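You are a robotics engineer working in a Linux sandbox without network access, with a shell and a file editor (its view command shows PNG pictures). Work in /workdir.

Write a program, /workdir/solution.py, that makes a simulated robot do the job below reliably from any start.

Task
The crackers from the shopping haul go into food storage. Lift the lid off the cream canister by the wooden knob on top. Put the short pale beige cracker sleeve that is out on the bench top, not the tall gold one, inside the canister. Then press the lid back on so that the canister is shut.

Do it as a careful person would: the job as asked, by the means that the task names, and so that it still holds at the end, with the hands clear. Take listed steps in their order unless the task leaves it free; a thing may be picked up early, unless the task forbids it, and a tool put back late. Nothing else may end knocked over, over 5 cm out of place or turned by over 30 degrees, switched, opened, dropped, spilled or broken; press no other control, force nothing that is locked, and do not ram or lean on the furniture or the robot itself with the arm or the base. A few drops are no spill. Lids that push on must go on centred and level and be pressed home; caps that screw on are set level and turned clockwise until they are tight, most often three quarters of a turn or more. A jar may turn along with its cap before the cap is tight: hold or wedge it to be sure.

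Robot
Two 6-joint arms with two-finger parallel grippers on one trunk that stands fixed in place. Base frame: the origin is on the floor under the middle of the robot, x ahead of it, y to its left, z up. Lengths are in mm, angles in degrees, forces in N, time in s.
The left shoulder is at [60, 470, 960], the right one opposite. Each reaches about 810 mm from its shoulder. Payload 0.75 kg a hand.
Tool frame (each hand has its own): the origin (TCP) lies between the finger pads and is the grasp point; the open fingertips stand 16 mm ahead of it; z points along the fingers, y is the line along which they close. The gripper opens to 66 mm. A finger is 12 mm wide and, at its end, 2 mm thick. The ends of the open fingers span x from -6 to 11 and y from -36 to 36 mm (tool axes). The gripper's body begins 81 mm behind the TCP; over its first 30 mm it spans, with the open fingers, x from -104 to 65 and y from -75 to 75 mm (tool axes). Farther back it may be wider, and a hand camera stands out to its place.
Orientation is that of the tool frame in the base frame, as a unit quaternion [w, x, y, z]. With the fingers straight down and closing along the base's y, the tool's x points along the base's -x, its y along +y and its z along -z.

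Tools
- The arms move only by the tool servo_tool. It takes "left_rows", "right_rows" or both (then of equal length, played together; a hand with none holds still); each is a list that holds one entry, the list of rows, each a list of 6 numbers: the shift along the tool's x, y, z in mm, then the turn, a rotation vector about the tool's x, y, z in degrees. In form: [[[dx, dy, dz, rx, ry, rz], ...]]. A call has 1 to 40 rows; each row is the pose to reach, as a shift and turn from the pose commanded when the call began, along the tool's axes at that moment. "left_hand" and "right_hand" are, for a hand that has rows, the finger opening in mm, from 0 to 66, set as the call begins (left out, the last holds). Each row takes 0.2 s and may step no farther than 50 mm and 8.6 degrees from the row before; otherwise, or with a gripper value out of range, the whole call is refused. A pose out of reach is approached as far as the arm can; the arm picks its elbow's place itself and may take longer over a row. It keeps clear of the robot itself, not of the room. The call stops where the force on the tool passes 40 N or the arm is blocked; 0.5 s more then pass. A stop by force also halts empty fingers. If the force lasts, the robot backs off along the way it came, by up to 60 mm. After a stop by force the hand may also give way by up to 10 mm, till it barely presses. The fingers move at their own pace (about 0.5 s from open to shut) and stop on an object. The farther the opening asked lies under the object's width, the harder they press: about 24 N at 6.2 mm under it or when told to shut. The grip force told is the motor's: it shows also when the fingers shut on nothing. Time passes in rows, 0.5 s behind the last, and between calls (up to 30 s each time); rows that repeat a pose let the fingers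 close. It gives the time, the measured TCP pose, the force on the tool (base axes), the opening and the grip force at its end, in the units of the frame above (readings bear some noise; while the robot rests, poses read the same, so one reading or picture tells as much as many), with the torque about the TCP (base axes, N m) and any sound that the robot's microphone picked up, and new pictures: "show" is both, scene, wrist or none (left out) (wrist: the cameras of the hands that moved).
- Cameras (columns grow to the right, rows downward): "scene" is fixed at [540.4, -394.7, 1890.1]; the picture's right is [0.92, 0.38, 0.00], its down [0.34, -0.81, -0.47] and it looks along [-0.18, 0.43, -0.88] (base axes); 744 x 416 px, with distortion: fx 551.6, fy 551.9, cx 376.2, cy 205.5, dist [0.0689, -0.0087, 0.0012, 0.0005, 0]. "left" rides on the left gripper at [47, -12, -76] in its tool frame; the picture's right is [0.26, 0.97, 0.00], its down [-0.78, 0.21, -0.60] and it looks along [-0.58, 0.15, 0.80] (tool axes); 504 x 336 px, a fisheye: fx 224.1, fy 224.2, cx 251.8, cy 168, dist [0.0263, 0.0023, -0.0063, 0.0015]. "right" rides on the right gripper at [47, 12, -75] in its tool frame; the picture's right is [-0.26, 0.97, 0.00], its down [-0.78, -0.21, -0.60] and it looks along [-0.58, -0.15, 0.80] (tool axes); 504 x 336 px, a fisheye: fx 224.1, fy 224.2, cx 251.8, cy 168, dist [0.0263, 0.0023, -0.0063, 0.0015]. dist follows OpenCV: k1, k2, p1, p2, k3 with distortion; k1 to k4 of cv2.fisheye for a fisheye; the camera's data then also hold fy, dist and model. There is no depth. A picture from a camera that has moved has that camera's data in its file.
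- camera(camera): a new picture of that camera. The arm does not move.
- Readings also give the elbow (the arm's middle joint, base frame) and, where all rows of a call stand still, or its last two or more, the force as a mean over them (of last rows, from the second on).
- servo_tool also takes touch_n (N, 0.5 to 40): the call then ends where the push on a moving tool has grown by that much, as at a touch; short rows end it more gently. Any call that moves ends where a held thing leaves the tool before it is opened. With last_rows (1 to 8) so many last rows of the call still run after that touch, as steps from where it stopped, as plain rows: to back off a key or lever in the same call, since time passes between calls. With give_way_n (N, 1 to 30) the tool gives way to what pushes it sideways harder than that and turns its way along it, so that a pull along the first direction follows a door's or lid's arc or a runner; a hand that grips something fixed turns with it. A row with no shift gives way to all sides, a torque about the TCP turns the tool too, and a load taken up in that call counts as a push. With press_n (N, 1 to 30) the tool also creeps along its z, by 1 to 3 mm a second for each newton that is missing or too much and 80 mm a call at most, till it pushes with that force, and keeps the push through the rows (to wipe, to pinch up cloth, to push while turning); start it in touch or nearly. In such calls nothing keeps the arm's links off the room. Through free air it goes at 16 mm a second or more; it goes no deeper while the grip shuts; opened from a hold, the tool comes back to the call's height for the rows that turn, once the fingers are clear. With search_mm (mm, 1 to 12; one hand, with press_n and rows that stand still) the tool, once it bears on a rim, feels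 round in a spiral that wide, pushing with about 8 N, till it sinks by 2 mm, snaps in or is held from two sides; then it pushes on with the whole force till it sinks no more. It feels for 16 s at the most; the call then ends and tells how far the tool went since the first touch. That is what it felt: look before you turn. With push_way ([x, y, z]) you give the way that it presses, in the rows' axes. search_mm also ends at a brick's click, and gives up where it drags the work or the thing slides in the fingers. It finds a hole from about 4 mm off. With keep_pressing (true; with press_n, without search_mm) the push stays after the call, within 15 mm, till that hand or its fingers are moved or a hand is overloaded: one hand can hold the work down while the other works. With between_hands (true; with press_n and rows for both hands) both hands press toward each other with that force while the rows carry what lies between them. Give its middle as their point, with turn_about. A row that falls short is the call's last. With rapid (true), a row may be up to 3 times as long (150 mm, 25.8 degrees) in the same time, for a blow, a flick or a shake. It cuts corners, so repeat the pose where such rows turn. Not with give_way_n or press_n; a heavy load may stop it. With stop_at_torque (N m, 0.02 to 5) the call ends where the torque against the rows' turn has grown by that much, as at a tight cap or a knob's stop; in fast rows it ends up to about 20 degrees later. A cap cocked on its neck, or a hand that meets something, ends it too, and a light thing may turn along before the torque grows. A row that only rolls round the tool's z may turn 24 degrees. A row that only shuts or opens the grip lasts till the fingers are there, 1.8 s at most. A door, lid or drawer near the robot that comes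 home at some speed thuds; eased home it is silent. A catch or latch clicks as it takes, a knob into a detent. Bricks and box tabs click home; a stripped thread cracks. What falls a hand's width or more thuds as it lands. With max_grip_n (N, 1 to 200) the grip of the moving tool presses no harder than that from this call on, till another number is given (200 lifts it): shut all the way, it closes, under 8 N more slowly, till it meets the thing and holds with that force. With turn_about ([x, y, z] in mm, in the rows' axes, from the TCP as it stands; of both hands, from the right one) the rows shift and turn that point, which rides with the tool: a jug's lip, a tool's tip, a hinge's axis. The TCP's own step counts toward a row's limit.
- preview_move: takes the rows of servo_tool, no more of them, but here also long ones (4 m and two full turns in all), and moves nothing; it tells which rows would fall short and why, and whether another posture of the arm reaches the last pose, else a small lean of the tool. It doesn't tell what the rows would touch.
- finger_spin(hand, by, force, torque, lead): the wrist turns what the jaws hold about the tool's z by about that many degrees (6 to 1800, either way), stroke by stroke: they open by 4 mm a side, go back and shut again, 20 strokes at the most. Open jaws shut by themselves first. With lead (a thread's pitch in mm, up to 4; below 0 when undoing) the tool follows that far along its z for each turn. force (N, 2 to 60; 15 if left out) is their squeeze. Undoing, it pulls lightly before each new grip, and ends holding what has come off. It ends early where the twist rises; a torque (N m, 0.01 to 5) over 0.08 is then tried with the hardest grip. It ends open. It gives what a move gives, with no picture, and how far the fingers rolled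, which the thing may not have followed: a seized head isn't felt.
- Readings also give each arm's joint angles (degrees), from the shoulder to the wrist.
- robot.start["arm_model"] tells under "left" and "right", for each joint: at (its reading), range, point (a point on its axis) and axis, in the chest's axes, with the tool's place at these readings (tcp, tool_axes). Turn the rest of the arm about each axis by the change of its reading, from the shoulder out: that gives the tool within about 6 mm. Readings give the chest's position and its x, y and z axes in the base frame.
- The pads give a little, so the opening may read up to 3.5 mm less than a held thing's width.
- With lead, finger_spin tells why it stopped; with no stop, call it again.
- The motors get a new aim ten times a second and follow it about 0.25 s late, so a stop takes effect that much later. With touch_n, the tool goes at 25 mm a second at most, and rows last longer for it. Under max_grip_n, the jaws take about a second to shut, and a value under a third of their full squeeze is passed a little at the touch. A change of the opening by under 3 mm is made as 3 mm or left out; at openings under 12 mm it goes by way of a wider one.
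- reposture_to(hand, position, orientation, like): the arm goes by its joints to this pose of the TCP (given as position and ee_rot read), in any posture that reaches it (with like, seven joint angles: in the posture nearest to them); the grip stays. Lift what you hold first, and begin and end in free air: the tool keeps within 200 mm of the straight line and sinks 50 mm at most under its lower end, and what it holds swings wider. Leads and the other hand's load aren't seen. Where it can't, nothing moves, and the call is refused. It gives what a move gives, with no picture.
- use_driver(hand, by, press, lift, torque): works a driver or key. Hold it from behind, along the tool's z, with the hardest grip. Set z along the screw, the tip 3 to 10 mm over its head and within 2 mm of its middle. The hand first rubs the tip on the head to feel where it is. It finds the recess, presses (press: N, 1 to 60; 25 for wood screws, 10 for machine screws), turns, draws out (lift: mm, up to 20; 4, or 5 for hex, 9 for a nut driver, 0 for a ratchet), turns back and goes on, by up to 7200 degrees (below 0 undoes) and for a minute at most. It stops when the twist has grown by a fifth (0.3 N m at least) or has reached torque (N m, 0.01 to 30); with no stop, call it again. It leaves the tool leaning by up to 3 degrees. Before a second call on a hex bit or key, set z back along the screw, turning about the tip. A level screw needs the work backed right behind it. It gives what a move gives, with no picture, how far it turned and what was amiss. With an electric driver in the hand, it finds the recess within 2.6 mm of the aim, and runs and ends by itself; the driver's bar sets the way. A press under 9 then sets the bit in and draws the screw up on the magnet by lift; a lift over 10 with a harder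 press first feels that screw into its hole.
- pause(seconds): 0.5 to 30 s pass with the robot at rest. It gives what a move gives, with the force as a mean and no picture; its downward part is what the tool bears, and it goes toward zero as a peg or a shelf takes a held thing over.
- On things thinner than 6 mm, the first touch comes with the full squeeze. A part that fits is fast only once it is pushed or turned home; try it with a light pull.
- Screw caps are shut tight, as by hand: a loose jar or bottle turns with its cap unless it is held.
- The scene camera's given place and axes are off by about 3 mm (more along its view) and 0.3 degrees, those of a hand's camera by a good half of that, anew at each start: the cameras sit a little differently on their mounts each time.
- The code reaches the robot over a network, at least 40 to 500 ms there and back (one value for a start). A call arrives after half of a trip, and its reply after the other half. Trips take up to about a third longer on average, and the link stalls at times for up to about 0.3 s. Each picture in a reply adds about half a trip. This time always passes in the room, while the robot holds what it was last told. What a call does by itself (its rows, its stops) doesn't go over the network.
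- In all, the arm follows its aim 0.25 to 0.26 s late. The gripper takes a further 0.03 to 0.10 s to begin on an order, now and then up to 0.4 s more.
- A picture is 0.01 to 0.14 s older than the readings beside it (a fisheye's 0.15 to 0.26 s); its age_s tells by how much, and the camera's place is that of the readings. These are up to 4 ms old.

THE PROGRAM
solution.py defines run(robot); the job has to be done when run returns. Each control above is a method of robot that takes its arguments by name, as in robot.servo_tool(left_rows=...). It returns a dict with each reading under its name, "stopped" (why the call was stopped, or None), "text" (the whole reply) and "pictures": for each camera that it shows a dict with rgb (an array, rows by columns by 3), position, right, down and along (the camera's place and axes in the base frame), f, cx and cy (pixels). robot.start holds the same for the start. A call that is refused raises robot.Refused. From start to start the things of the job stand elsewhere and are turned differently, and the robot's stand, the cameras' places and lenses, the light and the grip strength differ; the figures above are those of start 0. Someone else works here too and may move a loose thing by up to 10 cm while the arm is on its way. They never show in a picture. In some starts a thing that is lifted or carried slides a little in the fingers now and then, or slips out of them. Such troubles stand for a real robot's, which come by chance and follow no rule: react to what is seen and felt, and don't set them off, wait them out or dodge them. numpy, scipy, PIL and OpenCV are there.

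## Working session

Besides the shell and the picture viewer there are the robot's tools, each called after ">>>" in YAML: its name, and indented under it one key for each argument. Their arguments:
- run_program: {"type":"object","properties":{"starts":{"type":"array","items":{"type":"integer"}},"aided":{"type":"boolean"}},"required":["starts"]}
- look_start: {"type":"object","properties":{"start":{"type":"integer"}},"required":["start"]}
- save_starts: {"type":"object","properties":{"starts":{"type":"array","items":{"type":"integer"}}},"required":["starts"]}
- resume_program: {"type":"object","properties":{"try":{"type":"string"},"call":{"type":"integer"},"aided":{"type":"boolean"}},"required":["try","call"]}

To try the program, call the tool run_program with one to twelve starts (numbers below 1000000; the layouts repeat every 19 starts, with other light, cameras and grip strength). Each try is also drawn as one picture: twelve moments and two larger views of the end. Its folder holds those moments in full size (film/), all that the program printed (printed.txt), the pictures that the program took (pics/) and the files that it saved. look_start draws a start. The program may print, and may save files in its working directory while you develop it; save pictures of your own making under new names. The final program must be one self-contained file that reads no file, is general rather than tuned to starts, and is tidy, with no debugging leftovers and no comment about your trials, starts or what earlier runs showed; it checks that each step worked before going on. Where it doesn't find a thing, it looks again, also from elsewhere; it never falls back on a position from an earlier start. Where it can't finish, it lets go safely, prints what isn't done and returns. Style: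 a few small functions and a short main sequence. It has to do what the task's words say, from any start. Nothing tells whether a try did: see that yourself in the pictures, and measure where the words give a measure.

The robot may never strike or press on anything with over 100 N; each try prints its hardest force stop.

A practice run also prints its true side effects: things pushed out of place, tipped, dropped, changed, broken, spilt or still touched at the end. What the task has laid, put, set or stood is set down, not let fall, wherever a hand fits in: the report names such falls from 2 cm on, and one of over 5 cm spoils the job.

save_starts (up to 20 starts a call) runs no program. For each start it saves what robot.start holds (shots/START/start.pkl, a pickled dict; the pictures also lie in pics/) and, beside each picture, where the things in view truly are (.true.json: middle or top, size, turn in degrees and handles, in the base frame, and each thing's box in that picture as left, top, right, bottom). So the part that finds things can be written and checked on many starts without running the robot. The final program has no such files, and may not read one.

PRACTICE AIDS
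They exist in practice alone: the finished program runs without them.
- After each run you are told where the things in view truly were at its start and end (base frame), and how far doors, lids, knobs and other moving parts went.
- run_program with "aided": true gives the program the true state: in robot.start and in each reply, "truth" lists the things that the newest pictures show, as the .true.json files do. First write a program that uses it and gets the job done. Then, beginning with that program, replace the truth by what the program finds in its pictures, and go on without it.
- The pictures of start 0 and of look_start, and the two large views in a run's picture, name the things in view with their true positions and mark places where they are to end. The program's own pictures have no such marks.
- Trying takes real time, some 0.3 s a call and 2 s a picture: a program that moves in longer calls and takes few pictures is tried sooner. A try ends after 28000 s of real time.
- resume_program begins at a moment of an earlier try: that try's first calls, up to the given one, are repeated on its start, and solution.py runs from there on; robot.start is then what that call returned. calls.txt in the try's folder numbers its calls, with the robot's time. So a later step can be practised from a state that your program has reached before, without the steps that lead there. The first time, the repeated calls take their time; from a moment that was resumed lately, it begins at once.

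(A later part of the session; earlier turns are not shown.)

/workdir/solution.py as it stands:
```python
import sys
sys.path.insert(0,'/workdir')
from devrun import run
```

```bash
cd /workdir; sed -n '/^class Job/,$p' job.py
```

```text
class Job:
    """What is known about the bench, and the steps of the work. A step returns True once it is seen to be done."""

    def __init__(self, robot):
        self.robot = robot
        self.arms = [Arm(robot, "left"), Arm(robot, "right")]
        self.things, self.views, self.row = {}, [], None
        self.sighted, self.missed = [], []      # what close looks have found, or not, since the last survey
        self.relayed = False                    # the sleeve was moved to a handier place
        self.offered = False                    # it was brought over the canister
        self.shut = False                       # the lid was heard to snap home

    def others(self, *shapes):
        """The things on the bench other than these."""
        return [thing for shape, thing in self.things.items() if shape not in shapes and thing.shape is not STOWED]

    @staticmethod
    def post(arm, aside=380):
        """A pose at the arm's own side from which its camera overlooks the bench."""
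        side = np.sign(arm.shoulder[1])
        return np.array([290, side * aside, HIGH + 60]), hand_rot(-side * 15, 55)

    def park(self):
        for arm in self.arms:
            if np.linalg.norm(arm.pos - self.post(arm)[0]) > 25:
                arm.travel(*self.post(arm))
        return True

    def scene(self):
        return View(self.robot.camera(camera="scene")["pictures"]["scene"])

    def look_around(self):
        """Views from the fixed camera, then from the hands' cameras, from ever nearer the middle."""
        self.park()
        yield self.scene()
        for aside, arm in product((380, 220, 60), self.arms):
            arm.travel(*self.post(arm, aside))
            view = arm.view()
            self.park()
            yield view

    def survey(self, *wanted):
        """Looks, from more and more places, till the tall sleeve is found and the wanted things are sure."""
        looks, self.views = [self.sighted], []
        for view in self.look_around():
            self.views.append(view)
            looks.append([thing for thing in recognise(view) if self.offered or thing.shape is not STOWED])
            found = sort_out(looks, self.things.values(), self.missed)
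            sure = {shape for shape, thing in found.items() if thing.score > 1 or shape is TALL}
            if len(self.views) >= 3 and sure >= {TALL, *wanted}:
                break
        self.sighted, self.missed = [], []
        self.things.update(found)
        for shape in wanted:
            if shape not in found:
                raise Setback(f"the {shape.name} was not found")
        return [found[shape] for shape in wanted]

    def free_spots(self, radius, near):
        """Places in the row that the things stood in, the plainest and nearest to near first."""
        self.row = self.row or np.mean([thing.pos[0] for thing in self.things.values()])
        xs, ys = self.row + np.linspace(-1, 1, 8) * (105 - radius), near[1] + np.arange(-200, 201, 20)
        spots = np.array(list(product(xs, ys, [BENCH])))
        spots = spots[apart(spots, self.things[CANISTER].pos) > radius + 85]
        untidy = np.min([clutter(view, spots, radius) for view in self.views], axis=0)
        return spots[np.argsort(apart(spots, near) + 8 * untidy)]

    def track(self, arm, thing, half=0, tilt=0.3):
        """Finds a thing again with the hand's camera, within half of where it was, and levels the hand by it."""
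        view = arm.view()
        nearby = [guesses(view, thing.shape, thing.pos + UP * rise, half + 15, 4) for rise in (0, 15, -15)]
        fits = [fit(view, guess, 8, tilt) for guess in sum(nearby, [thing])]
        fits = [found for found in fits if convincing(view, found) and abs(found.pos[2] - thing.pos[2]) < 35]
        if not fits:
            if half:
                self.missed.append(thing)
            raise Setback(f"the {thing.shape.name} is not where it was")
        return arm.level(max(fits, key=Thing.merit))

    def gauge(self, plan, height):
        """Measures the canister from where the hand will hold its load, this high over the canister's foot."""
        arm, canister = plan.arm, self.things[CANISTER]
        arm.travel(*plan.lookout(replace(plan.thing, pos=canister.pos + UP * height)))
        canister = self.track(arm, canister, 120, 4)
        for above in (15, 0):
            arm.settle(*plan.grip(replace(plan.thing, pos=canister.pos + UP * (height + above))))
            canister = self.track(arm, canister)
        arm.rise(HIGH)
        return canister.pos, arm.twist

    def check_canister(self):
        """The fixed camera must not see the canister in another place than at the last survey."""
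        then, now = (max(find(view, CANISTER, self.things[CANISTER].pos, 120), key=Thing.merit, default=None)
                     for view in (self.views[0], self.scene()))
        if then and now and min(then.score, now.score) > 0.8 and apart(then.pos, now.pos) > 4:
            raise Setback("the canister has moved")

    def check_hold(self, arm):
        """Checks that the thing is still in the fingers, and measures how it sits there."""
        if not arm.holds():
            raise Setback(f"the {arm.held.shape.name} is not in the fingers")
        view = arm.view()
        expected = replace(arm.held, pos=arm.pos + arm.rot @ arm.held.pos, rot=arm.rot @ arm.held.rot)
        poses = [expected, replace(expected, pos=expected.pos - UP * 10)]
        if expected.shape == LID:      # it can tip about its knob
            knob = expected.place(KNOB.mean(0))
            poses += [expected.turned(turn(arm.rot[:, 1] * angle), knob) for angle in (12, -12, 24, -24)]
        else:                          # its top is in full view, and it hardly tips between the flat pads
            view.clear[:] = 1
        thing = max((fit(view, pose, 8, 4 if pose.shape == LID else 0.3) for pose in poses), key=Thing.merit)
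        if thing.score < 0.7:
            raise Setback(f"the {thing.shape.name} does not sit in the fingers as it should")
        arm.held = in_hand(thing, arm.pos, arm.rot)
        return thing

    def spot(self, plan):
        """Looks at the thing from above it. If it has moved far, the plan no longer holds."""
        plan.arm.travel(*plan.lookout())
        tilt, leniency = (0.3, 45) if plan.thing.shape is LID else (4, 32)
        thing = self.track(plan.arm, plan.thing, 120, tilt)
        turned = np.linalg.norm(rotvec(plan.grip(thing)[1] @ plan.grip()[1].T))
        if apart(thing.pos, plan.thing.pos) > leniency or turned > 15:
            self.sighted = [replace(thing, pos=at_height(thing.pos, plan.thing.pos[2]), score=2)]
            raise Setback(f"the {thing.shape.name} has moved")
        return thing

    def pick(self, plan):
        """Goes to the thing by sight, step by step, and grips it."""
        arm, thing = plan.arm, self.spot(plan)
        for lift in (45, 45, 8, 8):
            if np.linalg.norm(arm.pos - plan.grip(thing, lift)[0]) > 2 + lift / 15:
                arm.settle(*plan.grip(thing, lift))
                thing = self.track(arm, thing, 0, 3 if thing.shape == LID else 0.3)
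        arm.line(*plan.grip(thing), step=3, touching=True)
        if np.linalg.norm(arm.pos - plan.grip(thing)[0]) > 7:
            raise Setback(f"the fingers did not get round the {thing.shape.name}")
        arm.trail = [(arm.pos, arm.rot)]
        arm.fingers(0)
        plan.thing = replace(thing, shape=LID if thing.shape == LID else STOWED)
        arm.held = in_hand(plan.thing, arm.pos, arm.rot)
        arm.blind.pop(round(arm.width / 22), None)
        self.check_hold(arm)

    def carry(self, arm, *poses):
        """Moves the loaded hand through poses, and keeps its trail for the way back."""
        for pos, rot in poses:
            arm.trail.append((arm.pos, arm.rot))
            arm.line(pos, rot, step=min(15, 2 + np.linalg.norm(pos - arm.pos) / 8))
            if not arm.holds():
                raise Setback(f"the {arm.held.shape.name} slipped out of the fingers")
            if np.linalg.norm(arm.pos - pos) > 12:
                raise Setback(f"something is in the way of the {arm.held.shape.name}")

    def let_go(self, arm):
        """Frees the thing without dragging it, and opens fully once above it."""
        arm.held = None
        if arm.width < OPEN - 3:
            arm.fingers(min(arm.width + 10, OPEN))
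            arm.rise(arm.pos[2] + 45)
            arm.fingers(OPEN)

    def shift(self, plan):
        """Takes a thing and sets it down on the bench at the plan's goal."""
        arm, shift = plan.arm, plan.goal - plan.thing.pos
        self.pick(plan)
        plan.goal = plan.thing.pos + shift
        self.carry(arm, *shifting_route(plan, arm.held))
        self.check_hold(arm)
        arm.line(*carrying(arm.held, plan.goal - UP * 5, arm.rot), step=3, touching=True)
        self.let_go(arm)
        shape = LID if plan.thing.shape == LID else SLEEVE
        self.things[shape] = Thing(shape, plan.goal)

    def back_off(self):
        """After a setback: what is still held goes back where it was taken, and the hands go clear."""
        for arm in self.arms:
            while arm.holds() and arm.trail:
                arm.line(*arm.trail.pop(), step=8, touching=True)
            self.let_go(arm)
            arm.rise(HIGH)

    def put_aside(self, lid):
        """Lifts the lid off by its knob and sets it on a free spot."""
        nearest = min(self.arms, key=lambda arm: apart(arm.shoulder, lid.pos))
        aside = lid.pos + 185 * np.sign(nearest.shoulder[1]) * heading(90)
        plan = best(replace(grip, goal=spot).rate(shifting_route, self.others(LID, CANISTER))
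                    for spot in self.free_spots(LID.radius, aside)[:30:3] for grip in lid_grips([nearest], lid))
        if not plan:
            raise Setback("there is no way to put the lid aside")
        self.shift(plan)

    def take_lid_off(self):
        lid, _ = self.survey(LID, CANISTER)
        if lid.shape is not SEATED_LID:
            return True
        self.put_aside(lid)

    def relay_plan(self, sleeve, canister):
        """A move of the sleeve over the bench to where a hand can take it on into the canister."""
        obstacles, options = self.others(SLEEVE, CANISTER), []
        taker = min(self.arms, key=lambda arm: apart(arm.shoulder, canister.pos))
        near = canister.pos + 140 * unit(sleeve.pos - canister.pos) + 70 * unit(taker.shoulder - canister.pos)
        for spot, swing in product(self.free_spots(SLEEVE.radius, near)[:30], range(-45, 45, 15)):
            onward = stowing_plan([taker], Thing(SLEEVE, spot, turn(UP * swing) @ sleeve.rot), canister, obstacles)
            if onward:
                options.append((onward.merit(), spot, swing))
        plans = []
        for merit, spot, swing in sorted(options, key=lambda option: -option[0])[:25]:
            plan = best(replace(grip, goal=spot, swing=swing).rate(shifting_route, obstacles + [canister])
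                        for grip in sleeve_grips(self.arms, sleeve, 20))
            if plan:
                plans.append((merit + plan.merit(), plan))
        return max(plans, key=lambda pair: pair[0], default=(0, None))[1]

    def lower_in(self, arm, plan):
        """Rights the sleeve on its way into the mouth, and lowers it till it stands or the fingers are at the rim."""
        self.check_hold(arm)
        rot = plan.grip()[1]
        over, half_in = stowing_route(plan, arm.held)[2], carrying(arm.held, plan.goal + UP * 70, rot)
        self.carry(arm, *zip(*between(over, half_in, 2)))
        self.check_hold(arm)
        pos, _ = carrying(arm.held, plan.goal + 10 * heading(plan.azimuth), rot)
        fingers_at_rim = plan.goal[2] + RIM - 31 + 0.6 * plan.lean
        arm.line(at_height(pos, max(pos[2], fingers_at_rim)), rot, step=5, touching=True)

    def stow(self, plan):
        """Takes the sleeve and stands it in the canister."""
        arm = plan.arm
        plan.goal, twist = self.gauge(plan, 70)
        self.pick(plan)
        self.carry(arm, *stowing_route(plan, arm.held)[:2])
        arm.correct(twist)
        self.check_canister()
        self.check_hold(arm)
        self.offered = True
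        self.carry(arm, stowing_route(plan, arm.held)[2])
        self.lower_in(arm, plan)
        self.let_go(arm)

    def put_sleeve_in(self):
        canister, sleeve = self.survey(CANISTER, SLEEVE)
        if sleeve.shape is STOWED:
            return True
        direct = stowing_plan(self.arms, sleeve, canister, self.others(SLEEVE, CANISTER))
        relay = None if direct and (direct.merit() > 12 or self.relayed) else self.relay_plan(sleeve, canister)
        if relay:
            self.relayed = True
            self.shift(relay)
        elif direct:
            self.stow(direct)
        else:
            raise Setback("there is no way to bring the sleeve to the canister")

    def seat(self, arm, goal):
        """Lowers the level lid over the rim, and presses it if it has gone over all round."""
        for _ in range(3):
            rot = self.check_hold(arm).righting() @ arm.rot
            pos, _ = carrying(arm.held, goal, rot)
            arm.line(pos + UP * 28, rot, step=4)
            arm.settle(pos + UP * 20, rot, within=0.8, tries=5)
            arm.sounds.clear()
            arm.line(pos + UP * 3, rot, step=2, touching=True)
            lid = self.check_hold(arm)
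            caught = lid.place(lathe((53, 0)))[:, 2].max() > goal[2] + 11.5
            for push in (5, 10, 14, 18):
                if not caught and "snap" not in arm.sounds:
                    arm.line(pos - UP * push, rot, step=2, touching=True)
            if "snap" in arm.sounds:
                return
            slant = at_height(lid.rot[:, 2], 0) + 1e-9
            goal = goal - 0.6 * unit(slant) - 20 * slant      # it tips up on the side where it catches
            arm.line(pos + UP * 36, rot, step=3, touching=True)
        raise Setback("the lid did not snap home")

    def fit_lid(self, lid, canister):
        """Takes the lid by its knob and presses it on the canister."""
        plan = best(replace(grip, goal=canister.pos + UP * SEATED).rate(shifting_route, self.others(LID, CANISTER))
                    for grip in lid_grips(self.arms, lid))
        if not plan:
            raise Setback("there is no way to bring the lid to the canister")
        arm = plan.arm
        foot, twist = self.gauge(plan, SEATED + 25)
        plan.goal = foot + UP * SEATED + SAG * heading(plan.azimuth)
        self.pick(plan)
        self.carry(arm, shifting_route(plan, arm.held)[0])
        arm.correct(twist)
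        self.check_canister()
        level = self.check_hold(arm).righting() @ arm.rot
        self.carry(arm, carrying(arm.held, plan.goal + UP * 42, level))
        arm.trail.append((arm.pos, arm.rot))
        self.seat(arm, plan.goal)
        self.let_go(arm)
        self.shut = arm.sounds[-1] == "snap"

    def press_lid_on(self):
        lid, canister = self.survey(LID, CANISTER)
        if lid.shape is not SEATED_LID:
            self.fit_lid(lid, canister)
        elif not self.shut:
            self.put_aside(lid)
        else:
            return True


def persist(job, step, rounds=8):
    """Repeats a step till it reports its work done. Returns None then, else the last trouble."""
    trouble = "it could not be confirmed"
    for _ in range(rounds):
        try:
            job.back_off()
            if step():
                return None
        except (Setback, job.robot.Refused) as setback:
            trouble = str(setback)
            print("Starting over:", trouble)
    return trouble


def run(robot):
    job = Job(robot)
    steps = [("taking the lid off", job.take_lid_off),
             ("putting the sleeve in", job.put_sleeve_in),
             ("pressing the lid on", job.press_lid_on)]
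    for number, (name, step) in enumerate(steps):
        trouble = persist(job, step)
        if trouble:
            print("Not done:", ", ".join(name for name, _ in steps[number:]), "-", trouble)
            break
    persist(job, job.park)
```

```bash
cd /workdir && cp job.py solution.py && wc -l solution.py && cat solution.py | sed -n 1,480p
```

```text
952 solution.py
"""Takes the lid off the canister, stands the short cracker sleeve inside and presses the lid back on.

Things are found by fitting their outlines to the pictures, and each grip and each placement is steered by the
hand's own camera. Every step begins with a look at the bench, and is repeated till that look shows it done.
Lengths are in mm, angles in degrees, in the robot's base frame.
"""
import re
from dataclasses import dataclass, field, replace
from itertools import product

import cv2
import numpy as np
from scipy.spatial.transform import Rotation

UP = np.array([0.0, 0.0, 1.0])
BENCH = 860.0      # height of the bench top
REACH = 245, 715   # the strip of it, ahead of the robot, that the hands can work on
HIGH = 1130.0      # from this height on, an empty hand is clear of the things
RIM = 135.0        # the canister's height
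SEATED = 121.0     # the lid's lower edge over the canister's foot, when shut
SAG = 0.7          # how far the lid's weight draws the hand back
OPEN = 66          # the fingers' full opening
KNOB_IN_HAND = np.array([2.5, 0, 8])      # where the pads hold it best, in the tool frame


class Setback(Exception):
    """A step did not work: back off, look again and start it over."""


# ---------------------------------------------------------------- geometry and shapes

def unit(v):
    return v / np.linalg.norm(v, axis=-1, keepdims=True)


def turn(degrees):
    return Rotation.from_rotvec(degrees, degrees=True).as_matrix()


def rotvec(matrix):
    return Rotation.from_matrix(matrix).as_rotvec(degrees=True)


def heading(degrees):
    return turn(UP * degrees)[:, 0]


def bearing(v):
    return np.degrees(np.arctan2(v[1], v[0]))


def apart(a, b):
    """Distance as seen from above."""
    return np.linalg.norm((a - b)[..., :2], axis=-1)


def at_height(pos, z):
    return np.array([pos[0], pos[1], z])


def plane(centre, half, cell):
    """A level square grid of points."""
    x, y = np.meshgrid(*[np.arange(-half, half + 1, cell)] * 2, indexing="ij")
    return centre + np.dstack([x, y, 0 * x])


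def between(start, end, count):
    """Poses on the straight way from one pose (position, rotation) to another."""
    share = np.arange(1, count + 1)[:, None] / count
    return start[0] + share * (end[0] - start[0]), turn(share * rotvec(end[1] @ start[1].T)) @ start[1]


def lathe(*rings):
    """The corners of a round body, from (radius, height) pairs."""
    a = (np.arange(48) + 0.5) * np.pi / 24
    return np.vstack([np.c_[r * np.cos(a), r * np.sin(a), np.full(48, z)] for r, z in rings])


@dataclass(frozen=True)
class Shape:
    """What a thing looks like. The origin is under its middle. Shapes of one name are equal."""
    name: str
    radius: float = field(compare=False)
    height: float = field(compare=False)
    top: np.ndarray = field(compare=False)      # the border of its top face
    parts: list = field(compare=False)          # (convex body, outline points, height up to which they count)
    yaws: range = range(1)                      # the turns about the vertical that look different


def box_shape(name, length, width, height):
    """An upright box with rounded corners."""
    ring = lathe((3, 0))
    foot = ring + np.sign(ring) * [length / 2 - 3, width / 2 - 3, 0]
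    top = foot + UP * height
    parts = [(np.vstack([foot, top]), 80, np.inf), (top, 50, np.inf)]
    return Shape(name, np.hypot(length, width) / 2, height, top, parts, range(0, 180, 10))


KNOB = lathe((6.4, 33.5), (9.6, 35.9), (10.45, 38.8), (9.6, 41.7), (6.4, 44.1))
CAP = lathe((55.7, 0), (55.7, 14.5), (54.7, 17), (51, 20.3), (8, 23))
BODY = lathe((51, 0), (53, 2.5), (53, RIM))
MOUTH = lathe((51.7, RIM))
LID = Shape("lid", 56, 44, lathe((55.3, 15)), [(CAP, 80, np.inf), (KNOB, 30, np.inf)])
SEATED_LID = replace(LID, parts=[(np.vstack([CAP, BODY - UP * SEATED]), 100, np.inf), LID.parts[1]])
CANISTER = Shape("canister", 56, RIM, MOUTH, [(BODY, 60, RIM - 15), (MOUTH, 80, np.inf)])
SLEEVE = box_shape("short sleeve", 47.3, 43.3, 118.5)
STOWED = replace(SLEEVE, parts=SLEEVE.parts[1:])      # in the canister or the fingers only its top shows
TALL = box_shape("tall sleeve", 45.6, 36.2, 197.5)


@dataclass
class Thing:
    """A shape at a pose."""
    shape: Shape
    pos: np.ndarray
    rot: np.ndarray = field(default_factory=lambda: np.eye(3))
    score: float = 0.0        # the share of its visible outline that lay on edges
    seen: float = 0.0         # the share of its outline that was visible

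    def place(self, points):
        return points @ self.rot.T + self.pos

    def turned(self, rot, pivot):
        return replace(self, pos=pivot + rot @ (self.pos - pivot), rot=rot @ self.rot)

    def righting(self):
        """The rotation that would stand it upright."""
        return turn(np.degrees(np.cross(self.rot[:, 2], UP)))

    def merit(self):
        return self.score * self.seen ** 0.15


# ---------------------------------------------------------------- seeing

def sample(image, uv):
    """An image's values at pixel places."""
    flat = uv.reshape(-1, uv.shape[-2], 2).astype(np.float32)
    return cv2.remap(image, flat, None, cv2.INTER_LINEAR).reshape(uv.shape[:-1] + image.shape[2:])


class View:
    """A picture with its camera. clear marks the pixels that can show the bench or things."""

    def __init__(self, pic):
        self.pic = pic
        self.eye = np.array(pic["position"], float)
        self.axes = np.array([pic["right"], pic["down"], pic["along"]], float)
        rgb = pic["rgb"].astype(np.float32)
        self.lab = cv2.cvtColor(cv2.GaussianBlur(rgb / 255, (0, 0), 0.9), cv2.COLOR_RGB2Lab)
        self.glare = np.clip(cv2.GaussianBlur(rgb.min(2), (0, 0), 1.2) - 249, 0, 2) / 2
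        whitened = self.lab + self.glare[..., None] * ([99.5, 0, 0] - self.lab)
        self.tone = whitened.astype(np.float32) * np.float32([0.4, 1.3, 1.0])
        self.clear = np.ones(self.lab.shape[:2], np.float32)
        self.on_hand = pic["model"] == "fisheye"

    def project(self, points):
        c = (points - self.eye) @ self.axes.T
        k, r = self.pic["dist"], np.hypot(c[..., 0], c[..., 1]) + 1e-9
        if self.on_hand:
            t = np.minimum(np.arctan2(r, c[..., 2]), 1.6)
            xy = c[..., :2] * (t * np.polyval([k[3], k[2], k[1], k[0], 1], t * t) / r)[..., None]
        else:
            x, y = c[..., 0] / c[..., 2], c[..., 1] / c[..., 2]
            s = x * x + y * y
            g = np.polyval([k[4], k[1], k[0], 1], np.minimum(s, 1.5))
            xy = np.stack([x * g + 2 * k[2] * x * y + k[3] * (s + 2 * x * x),
                           y * g + 2 * k[3] * x * y + k[2] * (s + 2 * y * y)], -1)
        return xy * [self.pic["f"], self.pic["fy"]] + [self.pic["cx"], self.pic["cy"]]

    def shows(self, uv):
        return sample(self.clear, uv) > 0.99

    def colour(self, points):
        return np.median(sample(self.lab, self.project(points)), axis=0)


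def outline(body, eye, count):
    """Evenly spread points, with tangents, on a convex body's outline as seen from eye."""
    rays = body - eye
    ahead = unit(rays.mean(0))
    flat = (rays @ np.linalg.svd(ahead[None])[2][1:].T) / (rays @ ahead)[:, None]
    ring = cv2.convexHull(flat.astype(np.float32), returnPoints=False).ravel()
    ring = np.r_[ring, ring[0]]
    run = np.r_[0, np.cumsum(np.linalg.norm(np.diff(flat[ring], axis=0), axis=1))]
    at = (np.arange(count) + np.array([[0.5], [0.7], [0.3]])) * run[-1] / count
    points, after, before = np.stack([np.interp(at, run, body[ring, i]) for i in range(3)], -1)
    return points, unit(after - before)


def trace(view, thing):
    """The outline points and tangents of all parts of a thing."""
    traced = []
    for body, count, limit in thing.shape.parts:
        points, tangents = outline(thing.place(body), view.eye, count)
        traced.append(np.hstack([points, tangents])[(points - thing.pos) @ thing.rot[:, 2] < limit])
    return np.hsplit(np.vstack(traced), 2)


def edges(view, points, tangents, reach):
    """For each outline point: the way across it, how far off an edge lies, how clear that is, and if it shows."""
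    uv = view.project(points)
    normal = unit((view.project(points + 0.1 * tangents) - uv)[:, ::-1] * [1, -1] + 1e-12)
    steps = np.arange(-reach - 1, reach + 1.01, 0.5)
    line = uv[:, None] + steps[:, None] * normal[:, None]
    profile = sample(view.tone, line)
    usable = view.shows(line)
    slope = np.linalg.norm(profile[:, 2:] - profile[:, :-2], axis=2) * usable[:, 2:] * usable[:, :-2]
    peak = (slope[:, 1:-1] >= slope[:, 2:]) & (slope[:, 1:-1] >= slope[:, :-2])
    merit = peak * slope[:, 1:-1] / (slope[:, 1:-1] + 1.0) * (1 - 0.5 * (steps[2:-2] / reach) ** 2)
    best = merit.argmax(1)
    a, b, c = (slope[np.arange(len(uv)), best + i] for i in range(3))
    miss = np.clip(steps[best + 2] + 0.25 * (c - a) / np.maximum(2 * b - a - c, 1e-6), -reach, reach)
    seen = usable[:, np.abs(steps) <= 1.5].all(1) & (sample(view.glare, line).min(1) < 0.5)
    strength = np.clip((b - 0.25) / 0.5, 0, 1) * (merit.max(1) > 0) * (np.minimum(a, c) > 0) * seen
    return normal, miss, strength, seen


def fit(view, thing, rise, tilt, reaches=(12, 8, 6, 4, 3, 2, 2)):
    """Moves a thing till its outline lies on the picture's edges. rise and tilt say how freely."""
    slack = [10, 10, rise, tilt, tilt, 10 if len(thing.shape.yaws) > 1 else 0.01]
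    moved, prior = np.zeros(6), np.diag(1 / np.square(slack))
    for reach in reaches:
        points, tangents = trace(view, thing)
        normal, miss, strength, seen = edges(view, points, tangents, reach)
        pivot = points.mean(0)
        shifts = [axis + 0 * points for axis in np.eye(3)]
        motions = np.array(shifts + [np.cross(np.radians(axis), points - pivot) for axis in np.eye(3)])
        slopes = ((view.project(points + 0.1 * motions) - view.project(points)) * normal).sum(2).T * 10
        step = np.zeros(6)
        for width in (1.0, 0.6, 0.35, 0.25):
            weighed = slopes.T * strength / (1 + ((miss - slopes @ step) / (width * reach)) ** 2) ** 2
            step = np.linalg.solve(weighed @ slopes + prior, weighed @ miss - prior @ moved)
        on_edge = np.abs(miss - slopes @ step) < max(1, 170 / np.linalg.norm(pivot - view.eye))
        score = (strength * on_edge).sum() / max(seen.sum(), 1)
        thing, moved = thing.turned(turn(step[3:]), pivot), moved + step
        thing = replace(thing, pos=thing.pos + step[:3], score=score, seen=seen.mean())
    return thing


def guesses(view, shape, centre, half, count):
    """Poses around centre, at its height, where the picture has edges like the shape's top face."""
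    cell, pad = 3, 24
    grid = plane(centre, half + cell * pad, cell)
    uv = view.project(grid + UP * shape.top[0, 2])
    dx, dy = np.gradient(sample(view.tone, uv), axis=(0, 1))
    clear = cv2.erode(sample(view.clear, uv), np.ones((3, 3)))
    slopes = [np.linalg.norm(dx * np.cos(a) + dy * np.sin(a), axis=2) * clear for a in np.arange(12) * np.pi / 12]
    ridges = [(slopes[i] - slopes[i - 6]) / (slopes[i] + 1.0) for i in range(12)]
    size, votes = len(grid) - 2 * pad, []
    for yaw in shape.yaws:
        points, tangents = outline(shape.top @ turn(UP * yaw).T, UP * 1e4, 32)
        ways = np.round(bearing(tangents.T) / 15 + 6).astype(int) % 12
        cells = np.round(points / cell).astype(int) + pad
        votes.append(sum(ridges[way][i:i + size, j:j + size] for way, (i, j, _) in zip(ways, cells)))
    best, yaws = np.max(votes, axis=0), np.argmax(votes, axis=0)
    peaks = np.argwhere((best == cv2.dilate(best, np.ones((7, 7)))) & (best > 3))
    peaks = sorted(peaks, key=lambda peak: -best[tuple(peak)])
    return [Thing(shape, grid[i + pad, j + pad], turn(UP * (shape.yaws[yaws[i, j]] + quarter)))
            for i, j in peaks[:count] for quarter in shape.yaws[::9]]


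def convincing(view, thing):
    """Enough of the outline fits, and the colours are right."""
    if thing.seen < 0.25:
        return False
    if thing.shape == LID:
        light, red, yellow = view.colour(thing.place(lathe((4, 42))))
        red += max(light - 75, 0) / 4      # glare washes the wood's red out
        cap_red = view.colour(thing.place(CAP * [0.7, 0.7, 1]))[1]
        return thing.score > 0.6 and yellow > 14 and red > 3 + max(cap_red, 0)
    if thing.shape is CANISTER:
        return thing.score > 0.65 and view.colour(thing.place(lathe((46, RIM))))[0] < 60
    top = thing.place(thing.shape.top * [0.6, 0.6, 1])
    top_shows = thing.shape is TALL or view.shows(view.project(top)).mean() > 0.6
    return thing.score > 0.7 and top_shows and view.colour(top)[0] > 45


def wrapped(view, thing):
    """A sleeve's top is white, and its wrapper is yellower than the bench right down to its foot."""
    def yellow(points):
        light, _, b = view.colour(points)
        return 100 * b / (light + 16)

    eye = (view.eye - thing.pos) @ thing.rot
    way = np.eye(3)[np.abs(eye[:2]).argmax()] * np.sign(eye)
    face = lathe((5, 0))[::6] * (1 - np.abs(way)) + way * thing.shape.top.max(0)
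    top, around = thing.place(thing.shape.top * [0.6, 0.6, 1]), thing.place(lathe((70, 0)))
    if abs(yellow(top) - yellow(around)) > 8:
        return False
    if eye @ way - face[0] @ way < 0.15 * eye[2]:      # seen from right above, no side shows
        return view.colour(top)[0] > view.colour(around)[0]
    return yellow(thing.place(face + UP * 30)) > yellow(thing.place(face + way * 10)) + 4


def find(view, shape, centre, half):
    """Where a picture shows a thing of this shape, standing at the height of centre."""
    for guess in guesses(view, shape, centre, half, 30 if len(shape.yaws) > 1 else 10):
        thing = fit(view, guess, 8, 4, (8, 6, 4, 3, 2, 2)) if view.on_hand else fit(view, guess, 3, 0.3, (4, 3, 2, 2))
        if thing.seen > 0.4 + 0.3 * view.on_hand and convincing(view, thing):
            yield thing


def recognise(view):
    """Whatever in a picture looks like a thing of the job."""
    for shape, lift in ((SEATED_LID, SEATED), (LID, 0), (CANISTER, 0), (SLEEVE, 0), (TALL, 0)):
        things = list(find(view, shape, np.array([np.mean(REACH), 0, BENCH + lift]), 500))
        if shape is CANISTER:
            things += [sleeve for canister in things for sleeve in find(view, STOWED, canister.pos + UP * 4, 24)]
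            things = [thing for thing in things if thing.score > 0.82]
        elif len(shape.yaws) > 1:
            things = [sleeve for sleeve in things if wrapped(view, sleeve)]
        for thing in things:
            thing = thing.turned(thing.righting(), view.eye)
            if abs(thing.pos[2] - BENCH - lift) < 30 and REACH[0] < thing.pos[0] < REACH[1]:
                yield replace(thing, pos=at_height(thing.pos, BENCH + lift), score=thing.score - 0.1 * view.on_hand)


def sort_out(looks, expected, missed):
    """The best-backed sighting of each thing, from one list of sightings per picture; a place holds one thing."""
    def backed(thing):
        def among(things):
            return any(other.shape is thing.shape and apart(other.pos, thing.pos) < 35 for other in things)

        backing = 0.1 * sum(map(among, looks + [expected])) - 0.4 * among(missed)
        return replace(thing, score=thing.merit() + backing + 0.2 * (thing.shape in (LID, CANISTER)))

    things = {}
    for thing in sorted(map(backed, sum(looks, [])), key=lambda thing: -thing.score):
        met = [other.shape for other in things.values()
               if apart(thing.pos, other.pos) < 0.8 * (thing.shape.radius + other.shape.radius) + 15]
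        if met == ([CANISTER] if thing.shape is STOWED else []):
            things.setdefault(thing.shape, thing)
    if LID in things and things[LID].shape is SEATED_LID:
        things[CANISTER] = replace(things[LID], shape=CANISTER, pos=things[LID].pos - UP * SEATED)
    return things


def clutter(view, spots, radius):
    """For each spot on the bench: how far from plain it looks within radius."""
    patch = plane(np.zeros(3), radius, 5).reshape(-1, 3)
    uv = view.project(spots[:, None] + patch[apart(patch, 0) < radius])
    tones = sample(view.tone, uv)
    spread = np.percentile(np.linalg.norm(tones - np.median(tones, axis=1, keepdims=True), axis=2), 95, axis=1)
    return np.where(view.shows(uv).all(1), np.minimum(spread, 15), 15)


# ---------------------------------------------------------------- moving

LIMITS = np.array([[-120, 120], [-60, 72], [24, 150], [-120, 120], [12, 116], [-168, 168]])      # joints' safe ranges
ROW_STEPS = np.array([3.4, 3.4, 5.4, 8, 8, 8])      # what each joint alone may turn in one row


def hand_rot(azimuth, lean):
    """The hand leaning from straight down towards azimuth, its camera on top and looking down."""
    side = heading(azimuth - 90)
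    ahead = turn(side * lean) @ -UP
    return np.column_stack([np.cross(side, ahead), side, ahead])


def leeway(joints):
    """Degrees left to the nearest joint limit."""
    return min((joints - LIMITS[:, 0]).min(), (LIMITS[:, 1] - joints).min())


class Arm:
    """pos is the TCP as read; rot is its orientation, corrected by twist from what the hand's camera saw."""

    def __init__(self, robot, side):
        self.robot, self.side = robot, side
        model = robot.start["arm_model"][side]
        corners = np.array([model["point"][1], model["point"][3], model["point"][5], model["tcp"]])
        self.shoulder = corners[0] + robot.start["chest position"]
        self.links = np.linalg.norm(np.diff(corners, axis=0), axis=1)
        self.twist, self.learnt = np.eye(3), np.zeros((2, 6))
        self.blind, self.sounds = {}, []
        self.held, self.trail = None, []
        self.read(robot.start)
        self.aim = self.q

    def forward(self, q):
        """The hand's pose at these joint angles."""
        upper = Rotation.from_euler("ZY", q[..., :2], degrees=True)
        fore = Rotation.from_euler("ZY", q[..., :2] + q[..., 2:3] * [0, 1], degrees=True)
        hand = fore * Rotation.from_euler("ZYZ", q[..., 3:], degrees=True)
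        links = [link.apply(UP * length) for link, length in zip((upper, fore, hand), self.links)]
        return self.shoulder + sum(links), hand.as_matrix()

    def inverse(self, pos, rot):
        """Joint angles with the elbow up; out of reach, the elbow comes out straight."""
        a, b, c = self.links
        wrist = pos - c * rot[..., 2] - self.shoulder
        far = np.linalg.norm(wrist, axis=-1)
        bend = np.arccos(np.clip((far * far - a * a - b * b) / (2 * a * b), -1, 1))
        yaw = np.arctan2(wrist[..., 1], wrist[..., 0])
        pitch = np.arccos(wrist[..., 2] / far) - np.arctan2(b * np.sin(bend), a + b * np.cos(bend))
        m = Rotation.from_euler("ZY", np.stack([yaw, pitch + bend], -1)).inv().as_matrix() @ rot
        twist, roll = np.arctan2(m[..., 1, 2], m[..., 0, 2]), np.arctan2(m[..., 2, 1], -m[..., 2, 0])
        return np.degrees(np.stack([yaw, pitch, bend, twist, np.arccos(m[..., 2, 2].clip(-1, 1)), roll], -1))

    def read(self, reply):
        self.pos = np.array(reply[self.side + "_position"])
        rot = Rotation.from_quat(np.roll(reply[self.side + "_ee_rot"], -1)).as_matrix()
        self.q, self.rot = self.inverse(self.pos, rot), self.twist @ rot
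        self.width = reply[self.side + "_grip_width"]
        self.sounds += re.findall("pop|snap", str(reply.get("heard")))

    def friction(self, q):
        """By how much each joint ends beyond its aim, after falling and after rising."""
        out = apart(self.forward(q)[0], self.shoulder)
        return self.learnt + [[0.15, out / 240, 0.8, 0.3, 0.45, 0.3], [-0.15, -0.2, -0.3, -0.3, -0.1, -0.3]]

    def send(self, aims, **options):
        """Plays joint aims, after the one that the arm has now. Tells if the arm was stopped."""
        aims = np.vstack([self.aim] + [np.linspace(a, b, int((np.abs(b - a) / ROW_STEPS).sum()) + 2)[1:]
                                       for a, b in zip([self.aim] + aims, aims)])
        for first in range(0, len(aims) - 1, 40):
            pos, rot = self.forward(aims[first:first + 41])
            rows = np.hstack([(pos[1:] - pos[0]) @ rot[0], rotvec(rot[0].T @ rot[1:])])
            reply = self.robot.servo_tool(**{self.side + "_rows": [rows.round(3).tolist()]}, **options)
            self.read(reply)
            if reply["stopped"]:
                self.aim = self.q - self.friction(self.q).mean(0)
                return reply["stopped"]
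        self.aim = aims[-1]

    def follow(self, path, touching=False, tries=4):
        """Runs through joint angles, aiming off by the joints' friction, which is learnt in free air."""
        if leeway(path) < -10 and leeway(path[-1]) < leeway(self.q):
            raise Setback(f"a place is out of the {self.side} arm's reach")
        lag, way, mark, aims = self.q - self.aim, np.zeros(6), self.q, []
        for q in path:
            going = np.abs(q - mark) > 0.06
            way, mark = np.where(going, np.sign(q - mark), way), np.where(going, q, mark)
            falling, rising = self.friction(q)
            lag = np.where(way < 0, falling, np.where(way > 0, rising, lag))
            aims.append(q - lag)
        stopped = self.send(aims + aims[-1:] * 2)
        if stopped and (not tries or self.q[2] > 45):
            raise Setback(f"the {self.side} arm was {stopped}")
        if stopped:      # in a stretched arm, friction alone can read as a push
            self.follow(path[np.abs(path - self.q).sum(1).argmin():], touching, tries - 1)
        elif not touching:
            miss = np.clip(self.q - path[-1], -1, 1)
            self.learnt = np.clip(self.learnt + 0.6 * np.array([way < 0, way > 0]) * miss, -1.5, 1.5)

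    def line(self, pos, rot, step=15, touching=False):
        """Goes straight to a pose, about step mm a row."""
        count = int(max(np.linalg.norm(pos - self.pos) / step, np.linalg.norm(rotvec(rot @ self.rot.T)) / 3)) + 1
        places, rots = between((self.pos, self.rot), (pos, rot), count)
        self.follow(self.inverse(places, self.twist.T @ rots), touching)

    def settle(self, pos, rot, within=2.0, tries=3):
        """Goes to a pose again till the hand has truly come to rest there."""
        for _ in range(tries):
            self.line(pos, rot, step=8)
            if np.linalg.norm((self.pos - pos) * [1, 1, 0.5]) < within:
                break

    def travel(self, pos, rot):
        """Goes by the joints: for the empty hand, high over the bench."""
        self.correct(np.eye(3))
        self.follow(np.linspace(self.q, self.inverse(pos, rot), 4)[1:])

    def rise(self, height):
        """Swings up from the shoulder alone, which is nearly straight up and never out of reach."""
        swing = np.degrees((height - self.pos[2]) / apart(self.pos, self.shoulder))
        if swing > 1:
            self.follow(self.q - np.linspace(0, swing, int(swing) + 2)[1:, None] * np.eye(6)[1])

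    def fingers(self, opening):
        """Opens or shuts the fingers, with the arm neither pushing nor pulling."""
        for _ in range(3):
            if not self.send([self.q - self.friction(self.q).mean(0)] * 6, **{self.side + "_hand": opening}):
                return
        raise Setback(f"the {self.side} fingers were halted")

    def holds(self):
        """The fingers stand as wide as the knob or sleeve that they took."""
        return self.held and abs(self.width - (20 if self.held.shape == LID else 44)) < 7
```

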